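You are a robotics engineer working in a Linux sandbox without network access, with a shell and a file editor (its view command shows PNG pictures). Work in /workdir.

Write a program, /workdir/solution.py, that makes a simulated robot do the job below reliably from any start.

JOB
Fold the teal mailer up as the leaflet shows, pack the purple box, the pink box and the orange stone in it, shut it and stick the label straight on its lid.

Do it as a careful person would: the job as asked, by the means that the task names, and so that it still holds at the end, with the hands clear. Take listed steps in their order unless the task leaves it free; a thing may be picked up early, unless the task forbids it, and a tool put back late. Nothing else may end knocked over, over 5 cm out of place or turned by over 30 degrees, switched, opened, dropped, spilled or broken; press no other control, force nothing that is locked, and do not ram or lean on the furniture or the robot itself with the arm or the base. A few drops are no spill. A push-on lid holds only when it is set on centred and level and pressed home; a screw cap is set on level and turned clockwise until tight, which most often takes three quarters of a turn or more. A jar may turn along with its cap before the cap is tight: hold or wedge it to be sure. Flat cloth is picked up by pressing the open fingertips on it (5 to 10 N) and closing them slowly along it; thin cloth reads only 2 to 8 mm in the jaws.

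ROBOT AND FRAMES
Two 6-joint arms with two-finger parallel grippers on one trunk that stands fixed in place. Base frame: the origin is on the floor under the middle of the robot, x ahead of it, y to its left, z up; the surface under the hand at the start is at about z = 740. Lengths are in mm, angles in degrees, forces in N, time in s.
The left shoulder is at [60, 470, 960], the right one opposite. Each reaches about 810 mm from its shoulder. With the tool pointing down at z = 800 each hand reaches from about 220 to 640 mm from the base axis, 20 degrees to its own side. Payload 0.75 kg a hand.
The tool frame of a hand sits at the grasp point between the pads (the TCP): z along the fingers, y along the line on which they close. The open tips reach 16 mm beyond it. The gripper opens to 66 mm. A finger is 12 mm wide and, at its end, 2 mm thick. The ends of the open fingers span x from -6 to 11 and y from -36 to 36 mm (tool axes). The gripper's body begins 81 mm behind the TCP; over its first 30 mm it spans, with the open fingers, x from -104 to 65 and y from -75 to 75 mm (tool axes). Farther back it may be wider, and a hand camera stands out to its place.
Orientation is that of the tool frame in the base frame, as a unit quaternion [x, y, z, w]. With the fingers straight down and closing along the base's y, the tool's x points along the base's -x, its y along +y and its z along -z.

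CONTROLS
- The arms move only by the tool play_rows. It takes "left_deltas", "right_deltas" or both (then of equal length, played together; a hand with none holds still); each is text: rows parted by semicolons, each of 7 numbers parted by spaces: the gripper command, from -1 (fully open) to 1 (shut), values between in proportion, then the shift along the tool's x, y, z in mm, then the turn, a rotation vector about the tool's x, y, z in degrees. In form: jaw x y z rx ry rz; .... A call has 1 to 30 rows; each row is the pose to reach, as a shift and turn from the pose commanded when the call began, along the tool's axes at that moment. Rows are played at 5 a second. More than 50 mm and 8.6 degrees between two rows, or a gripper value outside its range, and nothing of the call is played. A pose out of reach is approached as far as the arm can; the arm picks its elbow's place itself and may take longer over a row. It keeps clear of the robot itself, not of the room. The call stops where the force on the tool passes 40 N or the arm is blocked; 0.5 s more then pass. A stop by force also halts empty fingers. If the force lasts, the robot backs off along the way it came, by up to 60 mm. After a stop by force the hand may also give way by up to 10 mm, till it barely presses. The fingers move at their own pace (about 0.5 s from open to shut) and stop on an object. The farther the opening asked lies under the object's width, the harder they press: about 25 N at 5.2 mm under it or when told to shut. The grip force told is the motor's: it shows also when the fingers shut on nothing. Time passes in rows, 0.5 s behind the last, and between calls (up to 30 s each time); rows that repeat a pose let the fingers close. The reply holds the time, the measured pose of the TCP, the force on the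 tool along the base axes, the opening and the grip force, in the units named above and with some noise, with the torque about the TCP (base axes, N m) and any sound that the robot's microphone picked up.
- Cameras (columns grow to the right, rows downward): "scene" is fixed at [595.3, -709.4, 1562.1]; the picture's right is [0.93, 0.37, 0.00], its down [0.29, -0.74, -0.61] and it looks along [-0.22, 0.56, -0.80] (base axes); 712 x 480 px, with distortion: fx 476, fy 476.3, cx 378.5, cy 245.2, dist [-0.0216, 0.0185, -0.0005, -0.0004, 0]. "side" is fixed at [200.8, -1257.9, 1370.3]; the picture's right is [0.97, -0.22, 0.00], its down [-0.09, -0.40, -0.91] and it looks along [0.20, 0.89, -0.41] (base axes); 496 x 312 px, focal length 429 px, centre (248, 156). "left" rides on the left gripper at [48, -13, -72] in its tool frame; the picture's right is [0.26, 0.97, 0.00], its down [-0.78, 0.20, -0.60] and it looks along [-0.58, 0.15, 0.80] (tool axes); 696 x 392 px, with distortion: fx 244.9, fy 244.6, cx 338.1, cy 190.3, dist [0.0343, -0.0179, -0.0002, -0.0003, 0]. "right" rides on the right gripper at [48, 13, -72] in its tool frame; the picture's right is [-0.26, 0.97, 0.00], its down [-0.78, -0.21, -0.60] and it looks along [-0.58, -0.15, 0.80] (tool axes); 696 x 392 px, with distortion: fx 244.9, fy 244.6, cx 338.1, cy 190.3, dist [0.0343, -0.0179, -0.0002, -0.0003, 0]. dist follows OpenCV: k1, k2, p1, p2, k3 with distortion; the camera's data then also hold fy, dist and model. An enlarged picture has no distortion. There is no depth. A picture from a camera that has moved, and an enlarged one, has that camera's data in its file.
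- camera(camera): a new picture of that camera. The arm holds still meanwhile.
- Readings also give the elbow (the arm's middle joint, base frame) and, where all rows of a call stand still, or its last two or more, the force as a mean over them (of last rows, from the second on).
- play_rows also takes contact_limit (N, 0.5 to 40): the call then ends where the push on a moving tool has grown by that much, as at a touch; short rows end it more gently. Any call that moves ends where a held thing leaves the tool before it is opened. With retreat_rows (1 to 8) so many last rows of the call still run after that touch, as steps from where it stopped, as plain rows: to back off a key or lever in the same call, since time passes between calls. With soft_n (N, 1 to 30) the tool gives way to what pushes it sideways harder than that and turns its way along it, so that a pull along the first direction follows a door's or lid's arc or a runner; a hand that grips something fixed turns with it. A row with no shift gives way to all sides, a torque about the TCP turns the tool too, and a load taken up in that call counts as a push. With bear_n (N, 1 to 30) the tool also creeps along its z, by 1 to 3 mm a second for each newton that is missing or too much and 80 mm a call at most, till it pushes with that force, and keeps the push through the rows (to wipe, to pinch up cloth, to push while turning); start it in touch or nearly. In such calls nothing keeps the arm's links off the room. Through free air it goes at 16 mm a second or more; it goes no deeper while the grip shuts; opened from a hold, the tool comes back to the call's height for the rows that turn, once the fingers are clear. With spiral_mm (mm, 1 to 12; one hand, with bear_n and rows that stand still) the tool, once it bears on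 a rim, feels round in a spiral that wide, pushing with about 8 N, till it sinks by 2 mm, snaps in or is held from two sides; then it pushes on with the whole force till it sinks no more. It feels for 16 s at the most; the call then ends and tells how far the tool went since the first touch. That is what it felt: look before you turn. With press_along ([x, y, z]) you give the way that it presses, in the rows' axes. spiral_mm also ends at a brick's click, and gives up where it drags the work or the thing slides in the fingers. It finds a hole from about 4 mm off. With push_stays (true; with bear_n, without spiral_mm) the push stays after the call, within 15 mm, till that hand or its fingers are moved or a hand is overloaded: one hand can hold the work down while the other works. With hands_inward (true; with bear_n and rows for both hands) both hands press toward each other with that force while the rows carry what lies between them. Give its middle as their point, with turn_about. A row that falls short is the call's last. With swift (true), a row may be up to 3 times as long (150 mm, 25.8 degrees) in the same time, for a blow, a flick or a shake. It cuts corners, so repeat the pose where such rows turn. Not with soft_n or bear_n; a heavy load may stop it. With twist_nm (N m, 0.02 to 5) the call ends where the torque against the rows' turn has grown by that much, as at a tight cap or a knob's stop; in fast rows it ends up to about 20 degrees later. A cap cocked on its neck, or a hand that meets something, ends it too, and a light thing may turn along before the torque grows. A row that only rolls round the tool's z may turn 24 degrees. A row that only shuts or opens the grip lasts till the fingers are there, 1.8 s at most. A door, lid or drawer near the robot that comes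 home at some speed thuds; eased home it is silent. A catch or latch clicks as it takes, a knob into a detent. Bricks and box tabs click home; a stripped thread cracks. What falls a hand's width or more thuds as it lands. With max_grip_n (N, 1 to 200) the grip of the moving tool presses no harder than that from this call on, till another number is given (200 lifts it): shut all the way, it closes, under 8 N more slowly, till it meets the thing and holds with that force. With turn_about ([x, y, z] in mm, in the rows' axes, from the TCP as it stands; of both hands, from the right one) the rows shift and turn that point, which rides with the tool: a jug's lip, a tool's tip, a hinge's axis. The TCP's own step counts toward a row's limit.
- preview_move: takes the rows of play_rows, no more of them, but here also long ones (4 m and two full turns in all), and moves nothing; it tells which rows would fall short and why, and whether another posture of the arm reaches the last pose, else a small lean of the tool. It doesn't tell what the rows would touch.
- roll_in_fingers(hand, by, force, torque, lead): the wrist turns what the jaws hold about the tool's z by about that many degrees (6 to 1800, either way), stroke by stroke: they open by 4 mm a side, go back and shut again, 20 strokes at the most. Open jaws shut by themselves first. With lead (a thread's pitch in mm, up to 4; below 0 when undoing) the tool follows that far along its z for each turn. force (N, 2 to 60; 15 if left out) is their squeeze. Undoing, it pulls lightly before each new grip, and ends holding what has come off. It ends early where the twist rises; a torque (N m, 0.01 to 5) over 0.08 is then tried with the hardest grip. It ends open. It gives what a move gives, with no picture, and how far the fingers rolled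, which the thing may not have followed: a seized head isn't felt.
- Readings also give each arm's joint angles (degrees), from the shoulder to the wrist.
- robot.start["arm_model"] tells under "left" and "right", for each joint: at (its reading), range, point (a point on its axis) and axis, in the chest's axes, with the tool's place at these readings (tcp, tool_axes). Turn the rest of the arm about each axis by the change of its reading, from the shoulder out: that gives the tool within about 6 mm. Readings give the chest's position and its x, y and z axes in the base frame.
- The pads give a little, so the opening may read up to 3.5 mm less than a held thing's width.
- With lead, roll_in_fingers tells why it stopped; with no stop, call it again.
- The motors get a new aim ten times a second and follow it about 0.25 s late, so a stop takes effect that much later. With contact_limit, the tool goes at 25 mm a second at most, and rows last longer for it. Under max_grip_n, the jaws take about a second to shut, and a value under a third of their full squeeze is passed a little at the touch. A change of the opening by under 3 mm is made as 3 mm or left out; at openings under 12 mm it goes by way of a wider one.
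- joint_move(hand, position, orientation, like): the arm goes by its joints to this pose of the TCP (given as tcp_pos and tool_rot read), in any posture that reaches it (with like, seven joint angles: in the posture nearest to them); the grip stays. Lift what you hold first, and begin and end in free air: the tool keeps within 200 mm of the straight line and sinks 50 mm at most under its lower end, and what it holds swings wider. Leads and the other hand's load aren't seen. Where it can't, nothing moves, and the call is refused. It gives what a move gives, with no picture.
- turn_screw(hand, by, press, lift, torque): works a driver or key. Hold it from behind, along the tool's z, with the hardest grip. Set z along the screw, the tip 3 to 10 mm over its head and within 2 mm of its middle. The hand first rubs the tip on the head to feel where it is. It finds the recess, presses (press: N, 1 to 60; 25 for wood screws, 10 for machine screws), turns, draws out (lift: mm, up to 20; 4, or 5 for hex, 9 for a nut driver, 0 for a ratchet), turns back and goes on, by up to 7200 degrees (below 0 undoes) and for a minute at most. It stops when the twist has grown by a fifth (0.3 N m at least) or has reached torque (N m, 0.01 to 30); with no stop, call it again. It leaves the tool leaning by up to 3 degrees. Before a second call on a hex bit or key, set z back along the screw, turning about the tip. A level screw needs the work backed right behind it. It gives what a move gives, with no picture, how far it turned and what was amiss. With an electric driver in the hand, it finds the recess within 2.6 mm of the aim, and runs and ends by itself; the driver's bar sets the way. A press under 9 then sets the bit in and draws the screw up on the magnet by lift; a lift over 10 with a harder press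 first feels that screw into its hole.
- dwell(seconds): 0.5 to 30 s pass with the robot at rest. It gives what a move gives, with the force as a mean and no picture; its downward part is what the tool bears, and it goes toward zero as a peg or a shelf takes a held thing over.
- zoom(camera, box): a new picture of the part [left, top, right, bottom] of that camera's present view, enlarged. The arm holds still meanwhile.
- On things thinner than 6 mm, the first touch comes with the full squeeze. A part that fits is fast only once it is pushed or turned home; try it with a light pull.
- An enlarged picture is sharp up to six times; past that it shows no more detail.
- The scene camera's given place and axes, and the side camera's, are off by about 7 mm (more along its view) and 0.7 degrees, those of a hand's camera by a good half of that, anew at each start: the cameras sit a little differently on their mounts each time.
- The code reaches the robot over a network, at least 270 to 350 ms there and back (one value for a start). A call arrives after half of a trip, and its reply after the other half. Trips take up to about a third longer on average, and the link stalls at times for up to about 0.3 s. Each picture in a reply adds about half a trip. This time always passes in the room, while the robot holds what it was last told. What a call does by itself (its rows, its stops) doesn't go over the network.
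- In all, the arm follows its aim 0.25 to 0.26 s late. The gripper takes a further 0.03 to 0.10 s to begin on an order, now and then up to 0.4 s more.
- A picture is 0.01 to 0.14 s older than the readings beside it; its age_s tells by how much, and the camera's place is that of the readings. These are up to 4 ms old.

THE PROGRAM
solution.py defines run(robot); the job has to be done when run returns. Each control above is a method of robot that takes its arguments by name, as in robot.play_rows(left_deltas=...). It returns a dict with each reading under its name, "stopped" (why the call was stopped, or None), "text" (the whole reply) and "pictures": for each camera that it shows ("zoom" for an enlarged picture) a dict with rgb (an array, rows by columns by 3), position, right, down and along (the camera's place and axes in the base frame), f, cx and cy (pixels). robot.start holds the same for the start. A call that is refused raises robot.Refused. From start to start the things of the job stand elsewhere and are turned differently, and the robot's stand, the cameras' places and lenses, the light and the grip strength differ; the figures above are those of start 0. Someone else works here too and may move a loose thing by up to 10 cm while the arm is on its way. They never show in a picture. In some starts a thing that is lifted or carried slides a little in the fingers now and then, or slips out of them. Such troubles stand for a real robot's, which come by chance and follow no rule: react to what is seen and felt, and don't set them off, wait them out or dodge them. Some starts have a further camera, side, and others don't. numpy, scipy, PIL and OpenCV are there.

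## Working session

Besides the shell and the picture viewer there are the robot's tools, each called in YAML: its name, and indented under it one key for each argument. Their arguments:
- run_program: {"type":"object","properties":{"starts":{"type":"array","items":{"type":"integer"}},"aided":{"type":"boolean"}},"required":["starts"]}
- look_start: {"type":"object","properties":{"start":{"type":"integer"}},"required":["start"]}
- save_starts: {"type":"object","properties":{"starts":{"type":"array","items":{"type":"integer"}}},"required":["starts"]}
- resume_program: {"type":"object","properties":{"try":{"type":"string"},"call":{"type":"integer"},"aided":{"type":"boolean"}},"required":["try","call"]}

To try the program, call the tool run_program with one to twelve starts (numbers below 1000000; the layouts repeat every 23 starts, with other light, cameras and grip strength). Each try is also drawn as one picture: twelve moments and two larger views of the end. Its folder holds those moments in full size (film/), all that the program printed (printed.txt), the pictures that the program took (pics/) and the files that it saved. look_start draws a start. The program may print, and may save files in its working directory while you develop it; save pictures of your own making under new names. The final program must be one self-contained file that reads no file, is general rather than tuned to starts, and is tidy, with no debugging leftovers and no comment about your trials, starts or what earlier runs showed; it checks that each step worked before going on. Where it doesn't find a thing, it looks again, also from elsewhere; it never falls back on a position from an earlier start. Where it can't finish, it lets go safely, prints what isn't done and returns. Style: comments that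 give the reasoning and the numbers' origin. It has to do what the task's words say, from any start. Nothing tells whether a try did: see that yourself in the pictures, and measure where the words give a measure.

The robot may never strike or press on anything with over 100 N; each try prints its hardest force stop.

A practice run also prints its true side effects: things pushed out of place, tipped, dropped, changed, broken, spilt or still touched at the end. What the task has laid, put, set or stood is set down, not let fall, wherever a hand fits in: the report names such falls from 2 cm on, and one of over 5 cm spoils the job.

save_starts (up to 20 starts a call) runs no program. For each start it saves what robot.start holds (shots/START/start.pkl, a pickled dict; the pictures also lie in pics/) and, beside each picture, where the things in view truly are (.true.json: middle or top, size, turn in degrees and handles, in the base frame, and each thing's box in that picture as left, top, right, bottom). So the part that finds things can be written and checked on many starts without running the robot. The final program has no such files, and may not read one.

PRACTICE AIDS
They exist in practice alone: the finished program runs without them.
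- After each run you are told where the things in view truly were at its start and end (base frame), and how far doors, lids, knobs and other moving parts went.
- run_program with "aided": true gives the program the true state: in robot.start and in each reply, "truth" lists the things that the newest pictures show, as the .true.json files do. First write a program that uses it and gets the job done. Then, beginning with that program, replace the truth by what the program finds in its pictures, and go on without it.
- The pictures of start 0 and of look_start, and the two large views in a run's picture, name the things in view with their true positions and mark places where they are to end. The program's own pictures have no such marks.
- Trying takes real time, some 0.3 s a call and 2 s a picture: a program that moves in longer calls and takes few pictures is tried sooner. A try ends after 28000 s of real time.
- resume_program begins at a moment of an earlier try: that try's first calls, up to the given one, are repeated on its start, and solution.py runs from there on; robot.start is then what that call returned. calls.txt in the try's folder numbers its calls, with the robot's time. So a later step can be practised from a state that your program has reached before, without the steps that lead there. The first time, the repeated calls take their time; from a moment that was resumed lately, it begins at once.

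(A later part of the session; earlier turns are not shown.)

```bash
cd /workdir && sed -n 1,75p src/b_see.py && sed -n '/^class Hands/,$p' src/d_shape.py
```

```text
# ---------------------------------------------------------------- pictures

class View:
    """A picture with its camera. p and R (right, down, along) are the best known true pose."""

    def __init__(self, picture, white=1.0):
        self.readings = None     # of a hand camera: the side, its joint angles and the way they last moved
        self.fingers = False     # and where its own fingers may show
        self.rgb = np.asarray(picture["rgb"])[..., :3]
        self.p = np.array(picture["position"], float)
        self.R = nearest_rotation(np.column_stack([picture["right"], picture["down"], picture["along"]]).astype(float))
        self.f = vec(picture["f"], picture.get("fy", picture["f"]))
        self.centre = vec(picture["cx"], picture["cy"]) - 0.5
        self.dist = np.array(picture.get("dist", np.zeros(5)), float)
        self.balance(white)

    def balance(self, white):
        """Work out the colours, given how grey looks to this camera."""
        smooth = cv2.GaussianBlur((self.rgb / white).astype(np.float32), (0, 0), 0.6)
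        red, green, blue = smooth[..., 0], smooth[..., 1], smooth[..., 2]
        # The card has half as much red as green and blue, under any of the lights; greys give 0.
        self.teal = (0.7 * green + 0.3 * blue - red) / (green + red + 30)
        self.hue = np.log((smooth[..., ::2] + 5) / (smooth[..., 1:2] + 5))
        self.bright = smooth.max(2)
        self.red = red
        # The robot and the feeder are black or dark grey, and tell nothing about what is behind them.
        self.blind = (self.bright < 60) | ((self.bright < 125) & (np.abs(self.hue).max(2) < 0.18))
        self.card = np.where(self.teal > 0.12, 1.0, -1.0 * ~self.blind).astype(np.float32)

    def seen(self, image, points):
        """An image's values at these points of the room; NaN where they are out of view."""
        ahead = (points - self.p) @ self.R[:, 2] > 0.45 * np.linalg.norm(points - self.p, axis=-1)
        return sample(image, np.where(ahead[..., None], self.project(points), -99))

    def project(self, points, p=None, R=None):
        local = (points - (self.p if p is None else p)) @ (self.R if R is None else R)
        depth = np.maximum(local[..., 2], 1e-3)
        x, y = local[..., 0] / depth, local[..., 1] / depth
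        k1, k2, p1, p2, k3 = self.dist
        r = np.minimum(x * x + y * y, 3.2)       # beyond the picture's corners the polynomial folds back
        gain = 1 + r * (k1 + r * (k2 + r * k3))
        return np.stack([x * gain + 2 * p1 * x * y + p2 * (r + 2 * x * x),
                         y * gain + p1 * (r + 2 * y * y) + 2 * p2 * x * y], -1) * self.f + self.centre

    def rays(self, pixels):
        K = np.array([[self.f[0], 0, self.centre[0]], [0, self.f[1], self.centre[1]], [0, 0, 1]])
        flat = cv2.undistortPoints(np.asarray(pixels, float).reshape(-1, 1, 2), K, self.dist)[:, 0]
        return np.c_[flat, np.ones(len(flat))] @ self.R.T

    def on_plane(self, pixels, z):
        rays = self.rays(pixels)
        return self.p + rays * ((z - self.p[2]) / np.minimum(rays[:, 2:], -1e-3))


def sample(image, pixels):
    """Bilinear lookup; NaN outside the picture."""
    pixels = np.clip(pixels, -1e4, 1e4).astype(np.float32)
    shape = pixels.shape[:-1]
    if pixels.size == 0:
        return np.zeros(shape + image.shape[2:], np.float32)
    grid = pixels if pixels.ndim == 3 else pixels.reshape(-1, 1, 2)
    found = cv2.remap(image.astype(np.float32, copy=False), grid, None, cv2.INTER_LINEAR, borderValue=(np.nan,) * 4)
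    return found.reshape(shape + image.shape[2:])


# ---------------------------------------------------------------- the mailer

# The blank in its own frame: origin in the middle of the floor panel, X to the right along the
# box, Y towards the lid. Measured on rectified pictures of the flat card, which is 3 mm thick.
CARD = 3.0
HALF_X, HALF_Y, WALL = 93.3, 52.6, 58.0


class Hands(Rig):
    """The robot, choosing among ways to hold its hands and finding paths between them.

    A station is the place of the fingertips, the tool's axes and the jaw. A way is a cost and a list of stations."""

    def __init__(self, robot):
        super().__init__(robot)
        self.mailer = None
        self.things = {}         # what else stands on the table, by name

    def station(self, side):
        return self.arms[side].aim() + (self.arms[side].jaw,)

    def around(self, side, touched=(), mailers=None, others=None):
        others = [self.station(other_side(side))] if others is None else others
        things = [thing.solid for name, thing in self.things.items() if name not in touched]
        return Surroundings(things, mailers or [self.mailer or Mailer(400, 0, -90)], touched, others, self.load)

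    def rank(self, side, ways, around, count=1, wanted=20):
        """The cheapest ways, once tight reach and a clearance of less than wanted (mm) are charged for."""
        arm, reached, found = self.arms[side], [], []
        for cost, stations in ways:
            q, room = arm.postures(stations)
            # Between stations that are near each other the hand goes straight, so no joint may swing round.
            near = np.linalg.norm(np.diff([s[0] for s in stations], axis=0), axis=1) < 90
            if room.min() > 0 and np.abs(np.diff(q, axis=0))[near].max(initial=0) < 100:
                cost += 50 * sum(np.abs(q - stop).max(1).min() < 8 for stop in arm.stops)
                reached.append((cost + max(0, 30 - room.min()) ** 2 / 30 + np.abs(q[:, 5]).max() / 60, len(reached), stations, q))
        for cost, _, stations, q in sorted(reached):
            if len(found) >= count and cost >= found[count - 1][0]:
                break
            gap = wanted
            for station, angles in zip(some(stations), some(list(q))):
                if gap > 3:
                    # The robot shuns its plate by its own readings, which are a little off.
                    tcp, R = arm.chain(angles)[:2]
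                    gap = min(gap, around.clearance(station), plate_room(tcp + R @ TIP, R) - 3)
            if gap > 3:
                found = sorted(found + [(cost + (wanted - gap) ** 2 / 6, stations)], key=lambda f: f[0])
        return found[:count]

    def best(self, side, ways, around, wanted=20):
        return (self.rank(side, ways, around, 1, wanted) or [(np.inf, None)])[0]

    def choose(self, side, ways, around, purpose):
        stations = self.best(side, ways, around)[1]
        if stations is None:
            raise Trouble(f"the {side} hand has no room to {purpose}")
        return stations

    def either(self, ways, touched, mailer=None, wanted=20):
        """The cost, the hand and the stations of the cheapest way that either hand has alone."""
        ways = list(ways)
        plans = {side: self.best(side, ways, self.around(side, touched, [mailer or self.mailer], []), wanted) for side in SIDES}
        return cheapest((cost, side, stations) for side, (cost, stations) in plans.items())

    def pair(self, side, ways, touched, helps, held, mailers):
        """The cost, the hand and its stations, and the other hand's, which stays at the end of its way to help.

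        Loose goods are left out of account, as they can be put aside."""
        works = self.rank(side, ways, self.around(side, [*touched, *GOODS], mailers[:1], []), 20)
        holds = self.rank(other_side(side), helps, self.around(other_side(side), [*held, *GOODS], mailers, []), 300) if works else []
        found = (np.inf, side, None, None)
        for (cost, work), (more, hold) in itertools.product(works, holds):
            gap = 20
            for a, b in itertools.product(some(work)[::-1], hold[::-1]) if cost + more < found[0] else ():
                gap = min(gap, hands_apart(a, b))
                if gap <= 3:
                    break
            else:
                found = cheapest([found, (cost + more + (20 - gap) ** 2 / 6, side, work, hold)])
        return found

    def travel(self, side, goal, settle=False):
        """Go from one free place to another by the joints, over whatever stands between."""
        arm, around, start = self.arms[side], self.around(side), self.station(side)
        enough = min(25, around.clearance(start) - 2, around.clearance(goal) - 2)
        paths = []
        for height in (0, 40, 80, 130, 190, 250):
            ends = []
            for tip, R, jaw in (start, goal):
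                above = [(tip + UP * height + unit((arm.points[1] - tip) * (1, 1, 0)) * back, R, jaw) for back in range(0, height + 1, 20)]
                ends.append(above[np.argmax(np.minimum(arm.postures(above)[1], 3))])
            q = arm.postures([start] + ends + [goal])[0]
            rows = []
            for a, b, jaw in zip(q, q[1:], (start[2], goal[2], goal[2])):
                count = int(np.ceil(np.abs((b - a) / (3, 3, 4, 7, 6, 7)).max() + 1e-6))
                rows += [(a + (b - a) * f, jaw) for f in np.arange(1, count + 1) / count]
            poses = [arm.true_pose(q, way=np.zeros(6)) + (jaw,) for q, jaw in rows[::2]]
            paths.append((min(around.clearance((tcp + R @ TIP, R, jaw)) for tcp, R, jaw in poses), rows))
            if paths[-1][0] >= enough:
                break
        rows = max(paths, key=lambda path: path[0])[1]
        rows[-1] = (arm.posture(*goal[:2], rows[-1][0])[0], goal[2])
        self.play(side, rows, settle)

    def rest(self, side):
        """The hand's station beside the work, high and out of the way."""
        return vec(300, 400 * self.arms[side].sign, 1000), tool_axes(-UP, vec(0, 1, 0)), OPEN

    def park(self, side):
        if np.linalg.norm(self.station(side)[0] - self.rest(side)[0]) > 5:
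            self.travel(side, self.rest(side))

    def approach(self, side, stations):
        """Bring a hand to the first of its stations, after sending the other aside if that one is near any."""
        other = self.station(other_side(side))
        if min(np.linalg.norm(other[0] - s[0]) for s in stations) < 330:
            self.park(other_side(side))
        self.travel(side, stations[0])
```

```bash
cd /workdir && cat src/k_job.py && cat src/e_survey.py && cat x.py
```

```text
# ---------------------------------------------------------------- the job

class Job(Labeller):
    def plan_finish(self, mailer):
        """The cost of all the work on the lid and the label."""
        total = 0
        for side in ("right", "left"):
            total += self.plan_wing(mailer, side)[0] if total < np.inf else 0
            mailer = mailer.folded({"wing " + TAG_OF[side]: 92})
        for plan, shape in ((lambda m: self.plan_lid(m, flap_ways), {}), (lambda m: self.plan_lid(m, shut_ways), {"flap": 52}),
                            (self.plan_label, {"lid": 88, "flap": 90})):
            total += plan(mailer.folded(shape))[0] if total < np.inf else 0
        return total,

    def place_tray(self):
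        """Best is a place that suits the rest of the job too, so that the packed box need not be moved again."""
        def plan(mailer):
            cost = self.plan_packing(mailer)
            return cost + (min(self.plan_finish(mailer)[0], 220) if cost < np.inf else 0),

        self.staged(plan, "pack the box", 200)

    def steps(self):
        """What is done, how, and which creases have to be measured anew if it goes wrong."""
        steps = [("finding the things", self.survey, None),
                 ("folding up a first ear", self.make_handle, ["back ear L", "back ear R"])]
        steps += [(f"folding the {name}", partial(self.crease, name), [name])
                  for name in ("back ear L", "back ear R", "front", "front ear L", "front ear R", "outer L", "outer R")]
        steps += [("fetching the goods", self.fetch, []),
                  ("raising the walls and rolling the sides", self.build_tray, ["back", *branch("outer L"), *branch("outer R")]),
                  ("placing the tray", self.place_tray, [])]
        steps += [(f"packing the {name}", partial(self.pack, name), []) for name in BERTHS]
        steps += [("placing the packed tray", partial(self.staged, self.plan_finish, "finish the box", 190), [])]
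        steps += [(f"folding the lid's {side} wing", partial(self.fold_wing, side), ["wing " + TAG_OF[side]]) for side in ("right", "left")]
        return steps + [("folding the flap", self.fold_flap, ["flap"]), ("shutting the lid", self.shut, ["lid", "flap"]),
                        ("laying the label on the lid", self.lay_label, []), ("pressing the label on", self.smooth, [])]

    def withdraw(self):
        """Set down what is carried, let go, and take both hands up and aside."""
        for side, arm in self.arms.items():
            tip, R = arm.tip()
            try:
                if self.load and arm.jaw == SHUT and arm.opening > 10:
                    self.go(side, [(vec(*tip[:2], TABLE + 6), R)], step=10, free=False, contact_limit=12)
            except Trouble:
                pass         # it has touched down
        self.load = None
        for side, arm in self.arms.items():
            here = arm.tip() + (jaw_for(arm.opening + 20 * (arm.opening > 1)),)
            try:
                if here[0][2] < TABLE + 230:
                    self.go(side, [here] * 3 + [backed(here, 50), raised(backed(here, 50), 30)], step=12, free=False, max_grip_n=200)
            except Trouble:
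                pass         # it is as far back as it reaches
        for side in SIDES:
            try:
                self.park(side)
            except Trouble:
                pass         # it stays where it was stopped

    def attempt(self, words, step, creases):
        """Do a step, trying up to four times. Returns whether it has worked."""
        for count in range(4):
            try:
                if count and creases is not None:
                    self.locate(*creases)
                step()
                return True
            except (Trouble, self.robot.Refused) as trouble:
                print(f"While {words}: {trouble}.")
                self.withdraw()
        return False


def run(robot):
    job = Job(robot)
    steps = job.steps()
    for k, step in enumerate(steps):
        if not job.attempt(*step):
            print("Not done:", "; ".join(words for words, _, _ in steps[k:]) + ".")
            return
    job.withdraw()
    print("The mailer is folded, packed, shut and labelled.")


# ---------------------------------------------------------------- getting to know the scene

def finger_mask(arm, view):
    """Where a hand's fingers may show in its picture, with 12 pixels to spare for the camera's seat."""
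    mask, finger = np.zeros(view.card.shape, np.uint8), FINGER.points + (0, arm.opening / 2, 0)
    for s in (1, -1):
        pixels = view.project(finger * (1, s, 1) + TIP, arm.lens, arm.lens_axes)
        cv2.fillConvexPoly(mask, cv2.convexHull(np.clip(pixels, -3000, 3000).astype(np.int32)), 1)
    return cv2.dilate(mask, np.ones((25, 25), np.uint8)) > 0


class Surveyor(Hands):
    def __init__(self, robot):
        super().__init__(robot)
        self.white = {}          # how grey looks to each hand camera
        self.table = None        # its near right and far left corner

    def look(self, camera):
        view = View(self.call("camera", camera=camera)["pictures"][camera], self.white.get(camera, 1.0))
        if camera in SIDES:
            arm = self.arms[camera]
            view.readings = camera, arm.q.copy(), arm.way.copy()
            view.p, view.R = arm.camera_pose(arm.q)
            view.fingers = finger_mask(arm, view)
        return view

    def peer_ways(self, side, target, distance, slant):
        """Ways to look at a spot from so many degrees off the vertical. It shows in the part of the picture that the open fingers leave free."""
        arm = self.arms[side]
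        out = unit((target - arm.points[0]) * (1, 1, 0))
        for lean, roll, more in itertools.product((-10, 0, 15, 30, 45), range(-180, 180, 20), (0, 60, 120)):
            R = tool_axes(out * sind(lean) - UP * cosd(lean), cross(UP, out)) @ about_z(roll)
            sight = R @ arm.lens_axes @ vec(0, -sind(15), cosd(15))
            cost = abs(np.degrees(np.arccos(-sight[2])) - slant) / 2 + slant * abs(roll) / 400 + more / 6
            yield cost, [(target - (distance + more) * sight + R @ (TIP - arm.lens), R, OPEN)]

    def peer(self, side, target, distance, slant=0):
        self.travel(side, *self.choose(side, self.peer_ways(side, target, distance, slant), self.around(side), "look"))
        return self.look(side)

    def overlook(self, distance):
        """Pictures of the whole table from above."""
        views = []
        for side in SIDES:
            self.park(other_side(side))
            views += [self.peer(side, vec(x, y * self.arms[side].sign, TABLE), distance) for x, y in ((350, 420), (520, 370), (520, 130), (330, 130))]
        self.park(side)
        return views

    def take_stock(self, views):
        """Note where the things stand. Returns the names of those that these views do not show."""
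        for side in SIDES:
            own = [view for view in views if view.readings[0] == side]
            for view in own:
                view.p, view.R = self.arms[side].camera_pose(view.readings[1], way=view.readings[2])
            self.white[side] = grey_of(own, self.mailer)
            for view in own:
                view.balance(self.white[side])
        self.table = find_table(views, self.mailer)
        found = {name: find_goods(views, name, self.table) for name in GOODS}
        found["label"] = max((find_label(view, self.table) for view in views), key=lambda f: f[1])
        found["leaflet"] = find_leaflet(views)
        self.things.update({name: thing for name, (thing, score) in found.items() if score > FOUND})
        if "label" in self.things:
            self.things["feeder"] = feeder_of(self.things["label"])
        return [name for name in (*GOODS, "label") if name not in self.things]

    def calibrate_arm(self, side, sightings, seats):
        """Look at the flat blank from postures like those of the work, and fit the arm's errors to what is seen."""
        arm, views, misfit = self.arms[side], [], []
        middle = self.mailer.at(0, 20, 0)
        out = unit((middle - arm.points[0]) * (1, 1, 0))
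        across = cross(UP, out) * arm.sign
        # How far short of the blank's middle and how high the fingertips are, their lean out and across, and their roll.
        for short, height, lean, slant, roll in ((90, 230, 5, 0, 0), (60, 150, 15, -20, 40), (60, 110, 35, -25, 0), (20, 110, 35, 25, 10),
                                                 (50, 120, 10, 30, -50), (40, 100, 25, 0, -100), (100, 90, 0, 0, 50)):
            R = tool_axes(out * np.tan(np.radians(lean)) + across * np.tan(np.radians(slant)) - UP, cross(UP, out)) @ about_z(arm.sign * roll)
            ways = [(abs(more), [(middle - out * (short + more) + UP * height, R, OPEN)]) for more in range(-60, 200, 20)]
            stations = self.best(side, ways, self.around(side), 40)[1]
            if stations:
                self.travel(side, stations[0])
                views.append(self.look(side))
                self.sight(arm, views[-1], sightings)
                if len(views) >= 3:
                    seats[side] = camera_seat(arm, views)
                self.mailer, misfit = calibrate(self.arms, self.mailer, sightings, seats)
        self.park(side)
        # The error model explains sightings of a blank that lay still to about one sigma.
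        if sum(s.side == side for s in sightings) < max(5, len(views) - 1) or max(misfit) > 3:
            raise Trouble(f"the {side} hand's pictures of the blank do not agree")

    def sight(self, arm, view, sightings):
        """Work out from the flat blank's outline where this picture was taken."""
        wide = sum(s.side == arm.side for s in sightings) < 3
        tries = [self.mailer] + ([find_blank([view])[0]] if wide else [])
        fits = [(fit_mailer(m, [view], {}, (12, 4), (40, 28, 20, 14, 8, 5, 3, 3) if wide else (20, 14, 8, 5, 3, 3)), m) for m in tries]
        (_, poses, fit), placed = max(fits, key=lambda f: f[0][2]["good"])
        if fit["good"] >= 60 and fit["share"] > 0.6:
            sightings.append(Sighting(arm, placed, poses[0], fit["information"]))

    def survey(self):
        """Find everything roughly, so as to keep clear of it; calibrate the arms on the blank; then find it exactly."""
        for side in SIDES:
            self.anchor(side)
        views = self.overlook(480)
        self.mailer = find_blank(views)[0]
        self.take_stock(views)
        sightings, seats = [], {}
        for side in SIDES:
            self.calibrate_arm(side, sightings, seats)
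        self.things = {}
        missing = self.take_stock(views)
        for distance in (400, 540):
            missing = missing and self.take_stock(self.overlook(distance))
        if missing:
            raise Trouble(f"the {missing[0]} is nowhere to be seen")

    def locate(self, *creases, sides=SIDES):
        """Find the mailer again with these hands' cameras. Any angle is allowed for the named creases."""
        for distance, slant in ((340, 45), (380, 25), (460, 0)):
            views = [self.peer(side, self.mailer.at(0, 30, 30), distance, slant) for side in sides]
            for mailer in (self.mailer, None):
                mailer = mailer or search_mailer(self.mailer, views)
                for name in creases:
                    mailer = scan_crease(mailer, views, name)
                loose = {"x": 15, "y": 15, "yaw": 6, **{name: 4 for name, angle in mailer.angles.items() if abs(angle) > 5 or name in creases}}
                # Calibrated, the cameras are good to 0.7 mm and 0.15 degrees.
                mailer, _, fit = fit_mailer(mailer, views, loose, (0.7, 0.15))
                if fit["share"] > 0.6 and fit["good"] > 50:
                    self.mailer = mailer
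                    return
        raise Trouble("the mailer is not to be seen in the shape that it should have")
def run(robot):
    SPLIT.update(['raise_back15'])
    dev(robot, start='103_start0/10', most=1, watch='raise_back', until=11)
```

```bash
cd /workdir && sed -n 76,135p src/b_see.py && sed -n '/^def scan_crease/,/^def /p;/^def search_mailer/,/^def /p' src/b_see.py && cat src/z_dev.py | sed -n 1,175p
```

```text
def mirrored(half):
    return half + [(-x, y) for x, y in half[::-1] if x]


def panels():
    """name: (parent, a point on its crease, the way from the crease into the panel, outline)."""
    made = {
        "floor": (None, (0, 0), (0, 1), mirrored([(HALF_X, -HALF_Y), (HALF_X, HALF_Y)])),
        "front": ("floor", (0, -HALF_Y), (0, -1), mirrored([(0, -100), (7, -103), (10, -110), (91, -110), (91, -HALF_Y)])),
        "back": ("floor", (0, HALF_Y), (0, 1), mirrored([(91, HALF_Y), (91, 111.5)])),
        "lid": ("back", (0, 110.7), (0, 1), mirrored([(83, 111.5), (83, 213)])),
        "flap": ("lid", (0, 211.7), (0, 1), mirrored([(78, 213), (78, 240), (76, 250), (71, 257.5), (63, 262.5), (54, 264)])),
    }
    ear = [(91, 55), (135, 55), (139.5, 59), (139.5, 93), (114, 108), (91, 108.5)]
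    for s, tag in ((-1, "L"), (1, "R")):
        for name, parent, crease, outline in (
                ("front ear", "front", 90.0, [(x, -y) for x, y in ear]),
                ("back ear", "back", 90.0, ear),
                ("wing", "lid", 82.0, [(83, 113), (100, 118.5), (110, 126.5), (120, 139), (132, 157), (132, 189), (83, 205)]),
                ("outer", "floor", HALF_X, [(HALF_X, -54), (152.5, -54), (152.5, 54), (HALF_X, 54)]),
                ("top", "outer " + tag, 151.3, [(152.5, -50), (158.2, -49.7), (158.2, 49.7), (152.5, 50)]),
                ("inner", "top " + tag, 158.2, [(158.2, -49.7), (215.2, -46.7), (215.2, 46.7), (158.2, 49.7)])):
            made[f"{name} {tag}"] = (parent, (s * crease, 0), (s, 0), [(s * x, y) for x, y in outline])
    return {name: (parent, vec(*at, 0), vec(*way, 0), np.array(outline, float))
            for name, (parent, at, way, outline) in made.items()}


PANELS = panels()


def rim_samples():
    """For each panel, points every 4 mm round it, their outward normals, and whether the edge is cut there or creased."""
    found = {}
    for name, (_, _, _, outline) in PANELS.items():
        turn = np.sign(cv2.contourArea(outline.astype(np.float32), True))
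        points, normals = [], []
        for a, b in zip(outline, np.roll(outline, -1, 0)):
            length = np.linalg.norm(b - a)
            if length >= 7:
                along = (b - a) / length
                for t in np.linspace(2.5, length - 2.5, max(1, int(length / 4))):
                    points.append(np.r_[a + along * t, 0])
                    normals.append(vec(along[1], -along[0], 0) * turn)
        creases = [(at, way) for other, (parent, at, way, _) in PANELS.items() if parent and name in (parent, other)]
        found[name] = np.array(points), np.array(normals), np.all([np.abs((points - at) @ way) > 2 for at, way in creases], axis=0)
    return found


RIMS = rim_samples()


def branch(name):
    """A panel with all that hang on it."""
    return [name] + [n for child, (parent, *_) in PANELS.items() if parent == name for n in branch(child)]


class Mailer:
    """Where the mailer lies and how far each crease is folded."""

    def __init__(self, x, y, yaw, angles=None):
def search_mailer(mailer, views):
    """The place within 130 mm and 45 degrees of the expected one where most of the card's surface looks teal."""
    shifts = np.stack(np.meshgrid(*[np.arange(-128.0, 129, 8)] * 2, [0]), -1).reshape(-1, 1, 3)
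    best = (-np.inf, None)
    for turn in range(-44, 45, 4):
        points = card_points(mailer.copy(yaw=mailer.yaw + turn))[::6] + shifts
        score = sum(np.nan_to_num(view.seen(view.card, points)).mean(1) for view in views)
        dx, dy, _ = shifts[score.argmax(), 0]
        best = max(best, (score.max(), mailer.copy(x=mailer.x + dx, y=mailer.y + dy, yaw=mailer.yaw + turn)), key=lambda b: b[0])
    return best[1]


def silhouette(view, mailer, names):
def scan_crease(mailer, views, name):
    """The mailer with this crease at the angle at which its panels best fill the teal that the others leave over."""
    spare = [view.card * (1 - silhouette(view, mailer, [n for n in PANELS if n not in branch(name)])) for view in views]

    def score(angle):
        # Where the views cannot tell, two pixels a degree keep the expected angle.
        shape = mailer.folded({name: angle})
        return sum((image * silhouette(view, shape, branch(name))).sum() for view, image in zip(views, spare)) - 2 * abs(angle - mailer.angles[name])

    return mailer.folded({name: max([mailer.angles[name], *range(0, 121, 3)], key=score)})


# ---------------------------------------------------------------- development only
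import pickle, os, sys, time, traceback
np.set_printoptions(precision=1, suppress=True, linewidth=220)
LOG = open('log.txt', 'a', buffering=1)
def log(*a): print(*a, file=LOG)
TN={'front':'front wall','back':'back wall','lid':'lid','flap':'tuck flap'}
for t,w in (('L','left'),('R','right')):
    TN.update({f'front ear {t}':f'{w} front ear',f'back ear {t}':f'{w} back ear',f'outer {t}':f'{w} outer wall',f'top {t}':f'{w} wall top',f'inner {t}':f'{w} inner wall',f'wing {t}':f'{w} lid wing'})
SHORT={k:''.join(w[0] for w in k.split()) if ' ' in k else k[:2] for k in TN}
WATCH=set(); TRACE=set(); PREVIEW=set()
def hook(cls,name):
    def deco(f):
        old=getattr(cls,name) if isinstance(cls,type) else globals()[name]
        new=lambda *a,**k: f(old,*a,**k)
        if isinstance(cls,type): setattr(cls,name,new)
        else: globals()[name]=new
    return deco
@hook(Rig,'call')
def _(old,J,name,**k):
    if name=='play_rows' and PREVIEW&{f.name for f in traceback.extract_stack()}:
        p=J.robot.preview_move(**{a:b for a,b in k.items() if 'deltas' in a}); J.n+=1; log('  preview',J.n,p['text'][:400])
    r=old(J,name,**k); J.n=getattr(J,'n',0)+1
    if 'out of reach' in r['text']: log('  reach:',r['text'][:300],{s:(a.q.round(),a.q_aim.round()) for s,a in J.arms.items()})
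    if r.get('stopped') or r.get('heard') or 'out of reach' in r['text']: log('  !',J.n,r.get('stopped'),r.get('heard'),'reach'*('out of reach' in r['text']))
    if 'truth' in r:
        J.truth=getattr(J,'truth',{})
        for t in r['truth']: J.truth[t['name'].replace('teal mailer ','')]=dict(t,n=J.n)
    return r
def keep(v): return dict({k:getattr(v,k) for k in ('p','R','f','centre','dist','readings')},png=cv2.imencode('.png',v.rgb)[1],white=getattr(v,'white',1.0))
@hook(View,'balance')
def _(old,v,w): v.white=w; old(v,w)
def dump(J,tag,**k):
    if 'DRY' in globals(): return
    os.makedirs('v',exist_ok=True); pickle.dump(dict(_pack(k),truth=getattr(J,'truth',None),n=J.n),open(f'v/{J.n:04d}_{tag}.pkl','wb'))
def _pack(v):
    if isinstance(v,View): return keep(v)
    if type(v).__name__ in globals() and isinstance(globals()[type(v).__name__],type) and type(v).__module__==_pack.__module__: return ('__obj',type(v).__name__,_pack(v.__dict__))
    if isinstance(v,dict): return {k:_pack(x) for k,x in v.items()}
    if type(v) in (list,tuple): return type(v)(_pack(x) for x in v)
    return v
def START0(): return dict(pickle.load(open('/workdir/shots/22/start.pkl','rb')))
def _unpack(v):
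    if type(v) is tuple and len(v)==3 and isinstance(v[0],str) and v[0]=='__obj':
        o=globals()[v[1]].__new__(globals()[v[1]]); o.__dict__.update(_unpack(v[2])); return o
    if isinstance(v,dict) and 'png' in v:
        w=View(dict(rgb=cv2.imdecode(v['png'],1),position=v['p'],right=v['R'][:,0],down=v['R'][:,1],along=v['R'][:,2],f=v['f'][0],fy=v['f'][1],cx=v['centre'][0]+.5,cy=v['centre'][1]+.5,dist=v['dist']),v['white']); w.readings=v['readings']; w.fingers=w.readings and finger_mask(Arm(w.readings[0],START0()),w); return w
    if isinstance(v,dict): return {k:_unpack(x) for k,x in v.items()}
    if type(v) in (list,tuple): return type(v)(_unpack(x) for x in v)
    return v
def save(J,name):
    pickle.dump(_pack({k:v for k,v in J.__dict__.items() if k not in ('robot','reply')}),open(f'ck_{name}.pkl','wb'))
def restore(robot,path):
    J=Job(robot); fresh=J.arms; J.__dict__.update(_unpack(pickle.load(open('/workdir/runs/'+path,'rb'))))
    for s,a in J.arms.items(): a.__dict__.update({k:v for k,v in fresh[s].__dict__.items() if k not in a.__dict__})
    return J
def pose(m): return f'({m.x:.0f},{m.y:.0f},{m.yaw:.0f})'
def shape(J):
    T=getattr(J,'truth',{}); out=[]
    for k,a in J.mailer.angles.items():
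        t=T.get(TN[k]); t=t['now'] if t and 'now' in t and t['n']>=J.n-6 else None
        if abs(a-J.__dict__.setdefault('told',{}).get(k,0))>3 or (t is not None and abs(t-a)>4): out.append(f"{SHORT[k]}{a:.0f}"+(f"/{t:.0f}" if t is not None else '')); J.told[k]=a
    return ' '.join(out)
def off(J):
    t=getattr(J,'truth',{}).get('teal mailer')
    return f"e({J.mailer.x-t['centre'][0]:.1f},{J.mailer.y-t['centre'][1]:.1f},{wrap(J.mailer.yaw-t['yaw']):.1f})" if t else ''
def snap(J,tag='',centre=None,size=200):
    if 'DRY' in globals(): return
    if not hasattr(J,'scene0'): w=View(J.call('camera',camera='scene')['pictures']['scene']); J.scene0=(w.p,w.R,w.f,w.centre)
    p,R,f,c=J.scene0; q=((J.mailer.at(0,20,50) if centre is None else centre)-p)@R; u=q[:2]/q[2]*f+c; h=size*f[0]/q[2]
    reply=J.reply; r=J.call('zoom',camera='scene',box=[int(v) for v in (max(0,u[0]-h),max(0,u[1]-h*.7),min(712,u[0]+h),min(480,u[1]+h*.7))]); J.reply=reply
    os.makedirs('s',exist_ok=True); cv2.imwrite(f's/{J.n:04d}_{tag}.png',np.asarray(r['pictures']['zoom']['rgb'])[...,::-1])
def note(J,side,tag):
    a=J.arms[side]; t,R=a.tip(); m=J.mailer
    A,B=sorted((m.local(t+s*R[:,1]*a.opening/2) for s in (1,-1)),key=lambda p:-np.hypot(*p[:2]))
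    log('   ',J.n,tag,side[0],'A',A,'B',B,'lag',m.axes.T@(t-a.aim()[0]),'F',(m.axes.T@a.force).round(),'o',a.opening,J.reply.get(side+'_gripper_force'))
SPLIT=set()
def true_tray(J):
    t=getattr(J,'truth',{}).get('teal mailer')
    return f"tray{J.mailer.local(vec(*t['centre'])).round()}{wrap(t['yaw']-J.mailer.yaw):.1f}" if t and t['n']==J.n else ''
@hook(Rig,'go')
def _(old,J,side,stations,*a,**k):
    fr=sys._getframe(2); name=fr.f_code.co_name; tag=f'{name}{fr.f_lineno-fr.f_code.co_firstlineno}'
    for part in [[s] for s in stations] if tag in SPLIT else [stations]:
        try: old(J,side,part,*a,**k)
        finally:
            if name in WATCH or name in TRACE: note(J,side,tag)
        if name in WATCH: snap(J,tag); T=getattr(J,"truth",{}); log("        ",true_tray(J),*[f"{SHORT[k]}{T[v]['now']:.0f}" for k,v in TN.items() if v in T and T[v]['n']==J.n and abs(T[v].get('now',0))>3])
FITS=[]; PLAYS=[]
@hook(Rig,'play')
def _(old,J,side,path,settle=False,from_reading=False,free=True,**k):
    a=J.arms[side]; rec=dict(side=side,free=free,fr=from_reading,q0=a.q.copy(),aim0=a.q_aim.copy(),cmd0=a.q_command.copy(),path=np.array([p[0] for p in path]),extra=a.extra_lead.copy(),load=bool(J.load))
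    old(J,side,path,False,from_reading,free,**k)
    if 'DRY' not in globals():
        PLAYS.append(dict(rec,n=J.n,q=a.q.copy(),aim=a.q_aim.copy(),cmd=a.q_command.copy(),lag=a.tip()[0]-a.aim()[0],force=a.force,settle=settle,error=a.error.copy(),way=a.way.copy()))
        if len(PLAYS)%10==0: pickle.dump(PLAYS,open('plays.pkl','wb'))
    if settle and np.linalg.norm(a.tip()[0]-a.aim()[0])>1.2: J.play(side,path[-1:],from_reading=True)
@hook(None,'fit_mailer')
def _(old,m,views,loose,*a):
    r=old(m,views,loose,*a)
    if loose: FITS.append((m,views,r[2]['good'],r[2]['share']))
    return r
@hook(Surveyor,'locate')
def _(old,J,*creases,**k):
    FITS.clear(); before=J.mailer
    try: old(J,*creases,**k)
    finally:
        if FITS:
            log('   ',J.n,'loc',pose(J.mailer),f'd{np.hypot(before.x-J.mailer.x,before.y-J.mailer.y):.0f}',off(J),' '.join(f'{g}:{s:.2f}' for _,_,g,s in FITS),shape(J))
            dump(J,'loc',before=before,after=J.mailer,views=FITS[0][1],creases=creases)
@hook(Surveyor,'take_stock')
def _(old,J,views):
    r=old(J,views); T=getattr(J,'truth',{}); dump(J,'stock',views=views,mailer=J.mailer)
    log('   ',J.n,'stock',pose(J.mailer),off(J),np.array(J.table).ravel().round(),r,*[f"{n[:4]}{(t.middle-T[n]['centre'])[:2].round()}" if n in T else f'{n[:4]}{t.middle[:2].round()}' for n,t in J.things.items() if n!='feeder']); return r
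@hook(Porter,'recognise')
def _(old,J,view,name):
    before=J.things[name]; r=old(J,view,name); t=getattr(J,'truth',{}).get(name); th=J.things[name]; dump(J,'rec',view=view,name=name,before=before)
    if 'DRY' not in globals(): log('   ',J.n,'rec',name,r and round(r),t and ((th.middle-t['centre']).round(1),round(wrap(th.yaw-t['yaw']-90*('stone' in name),180),1)))
    return r
@hook(Porter,'shift')
def _(old,J,name,berth): log('   ',J.n,'shift',name,J.things[name].middle[:2].round(),'->',berth.middle[:2].round()); old(J,name,berth)
@hook(Porter,'shove')
def _(old,J,name): log('   ',J.n,'shove',name); old(J,name)
@hook(Mover,'carry')
def _(old,J,goal): log('   ',J.n,'carry',pose(J.mailer),'->',pose(goal)); old(J,goal)
@hook(Mover,'take_hold')
def _(old,J,side,*a):
    try: old(J,side,*a)
    finally:
        if 'take_hold' in TRACE or sys._getframe(2).f_code.co_name=='carry': log('   ',J.n,'hold',side,J.mailer.local(J.arms[side].tip()[0]).round(),J.arms[side].opening)
@hook(Mover,'staged')
def _(old,J,plan,purpose,*a):
    costs=[]
    def p(m):
        r=plan(m)
        if m is J.mailer: costs.append(f'{r[0]:.0f}'+(r[1][0] if len(r)>1 and isinstance(r[1],str) else ''))
        return r
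    try: return old(J,p,purpose,*a)
    finally: log('   ',J.n,'plan',purpose,*costs)
@hook(None,'find_stuck_label')
def _(old,views,m):
    th,sc=old(views,m); log('    stuck',m.local(th.middle),round(wrap(th.yaw-m.yaw),1),round(sc,2)); dump(JOB,'stuck',views=views,mailer=m); return th,sc
@hook(Labeller,'spot_label')
def _(old,J):
    before=J.things['label']; old(J); t=getattr(J,'truth',{}).get('label'); th=J.things['label']
    log('   ',J.n,'label',(th.middle-before.middle).round(),t and ((th.middle-t['centre']).round(1),round(wrap(th.yaw-t['yaw']),1)))
@hook(Job,'withdraw')
def _(old,J):
    e=sys.exc_info()[1]
    if e:
        log('  TROUBLE',J.n,e,[f.name for f in traceback.extract_tb(e.__traceback__) if f.name not in ('_','<lambda>','attempt')]); snap(J,'trouble'); J.troubles=getattr(J,'troubles',0)+1
        if J.troubles>=MOST: raise Enough
    old(J)
class Enough(Exception): pass
MOST=99
def dev(robot,start=None,until=99,most=99,watch='',trace=''):
    """start: 'NNN_startN/K' resumes at step K"""
    global JOB,MOST; MOST=most; WATCH.update(watch.split()); TRACE.update(trace.split())
    first=int(start.split('/')[1]) if start else 0
    J=JOB=restore(robot,start.replace('/','/ck_')+'.pkl') if start else Job(robot); J.n=getattr(J,'n',0); J.troubles=0
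    if start and 'DRY' not in globals():
        for s,a in J.arms.items(): a.take(robot.start)
    try:
        for k,step in list(enumerate(J.steps()))[first:until]:
            save(J,k); log(f'STEP {k} @{J.n} {step[0]} t={J.reply.get("t",0):.0f} cpu={time.process_time():.0f}')
            if not J.attempt(*step): log('GAVE UP'); return J
        save(J,k+1); log(f'END {k+1} @{J.n}'); J.withdraw()
    except Enough: pass
    except Exception as e: log('CRASH Error',repr(e),[f'{f.name}:{f.lineno}' for f in traceback.extract_tb(e.__traceback__)][-7:],traceback.extract_tb(e.__traceback__)[-1].line)
    return J
@hook(Folder,'brace')
def _(old,J,side,*a): old(J,side,*a); J.holder=side; save(J,'r'); log(f'BRACED @{J.n} {side}')
@hook(Folder,'bend_back')
def _(old,J): old(J); save(J,'b'); log(f'BENT @{J.n}')
```

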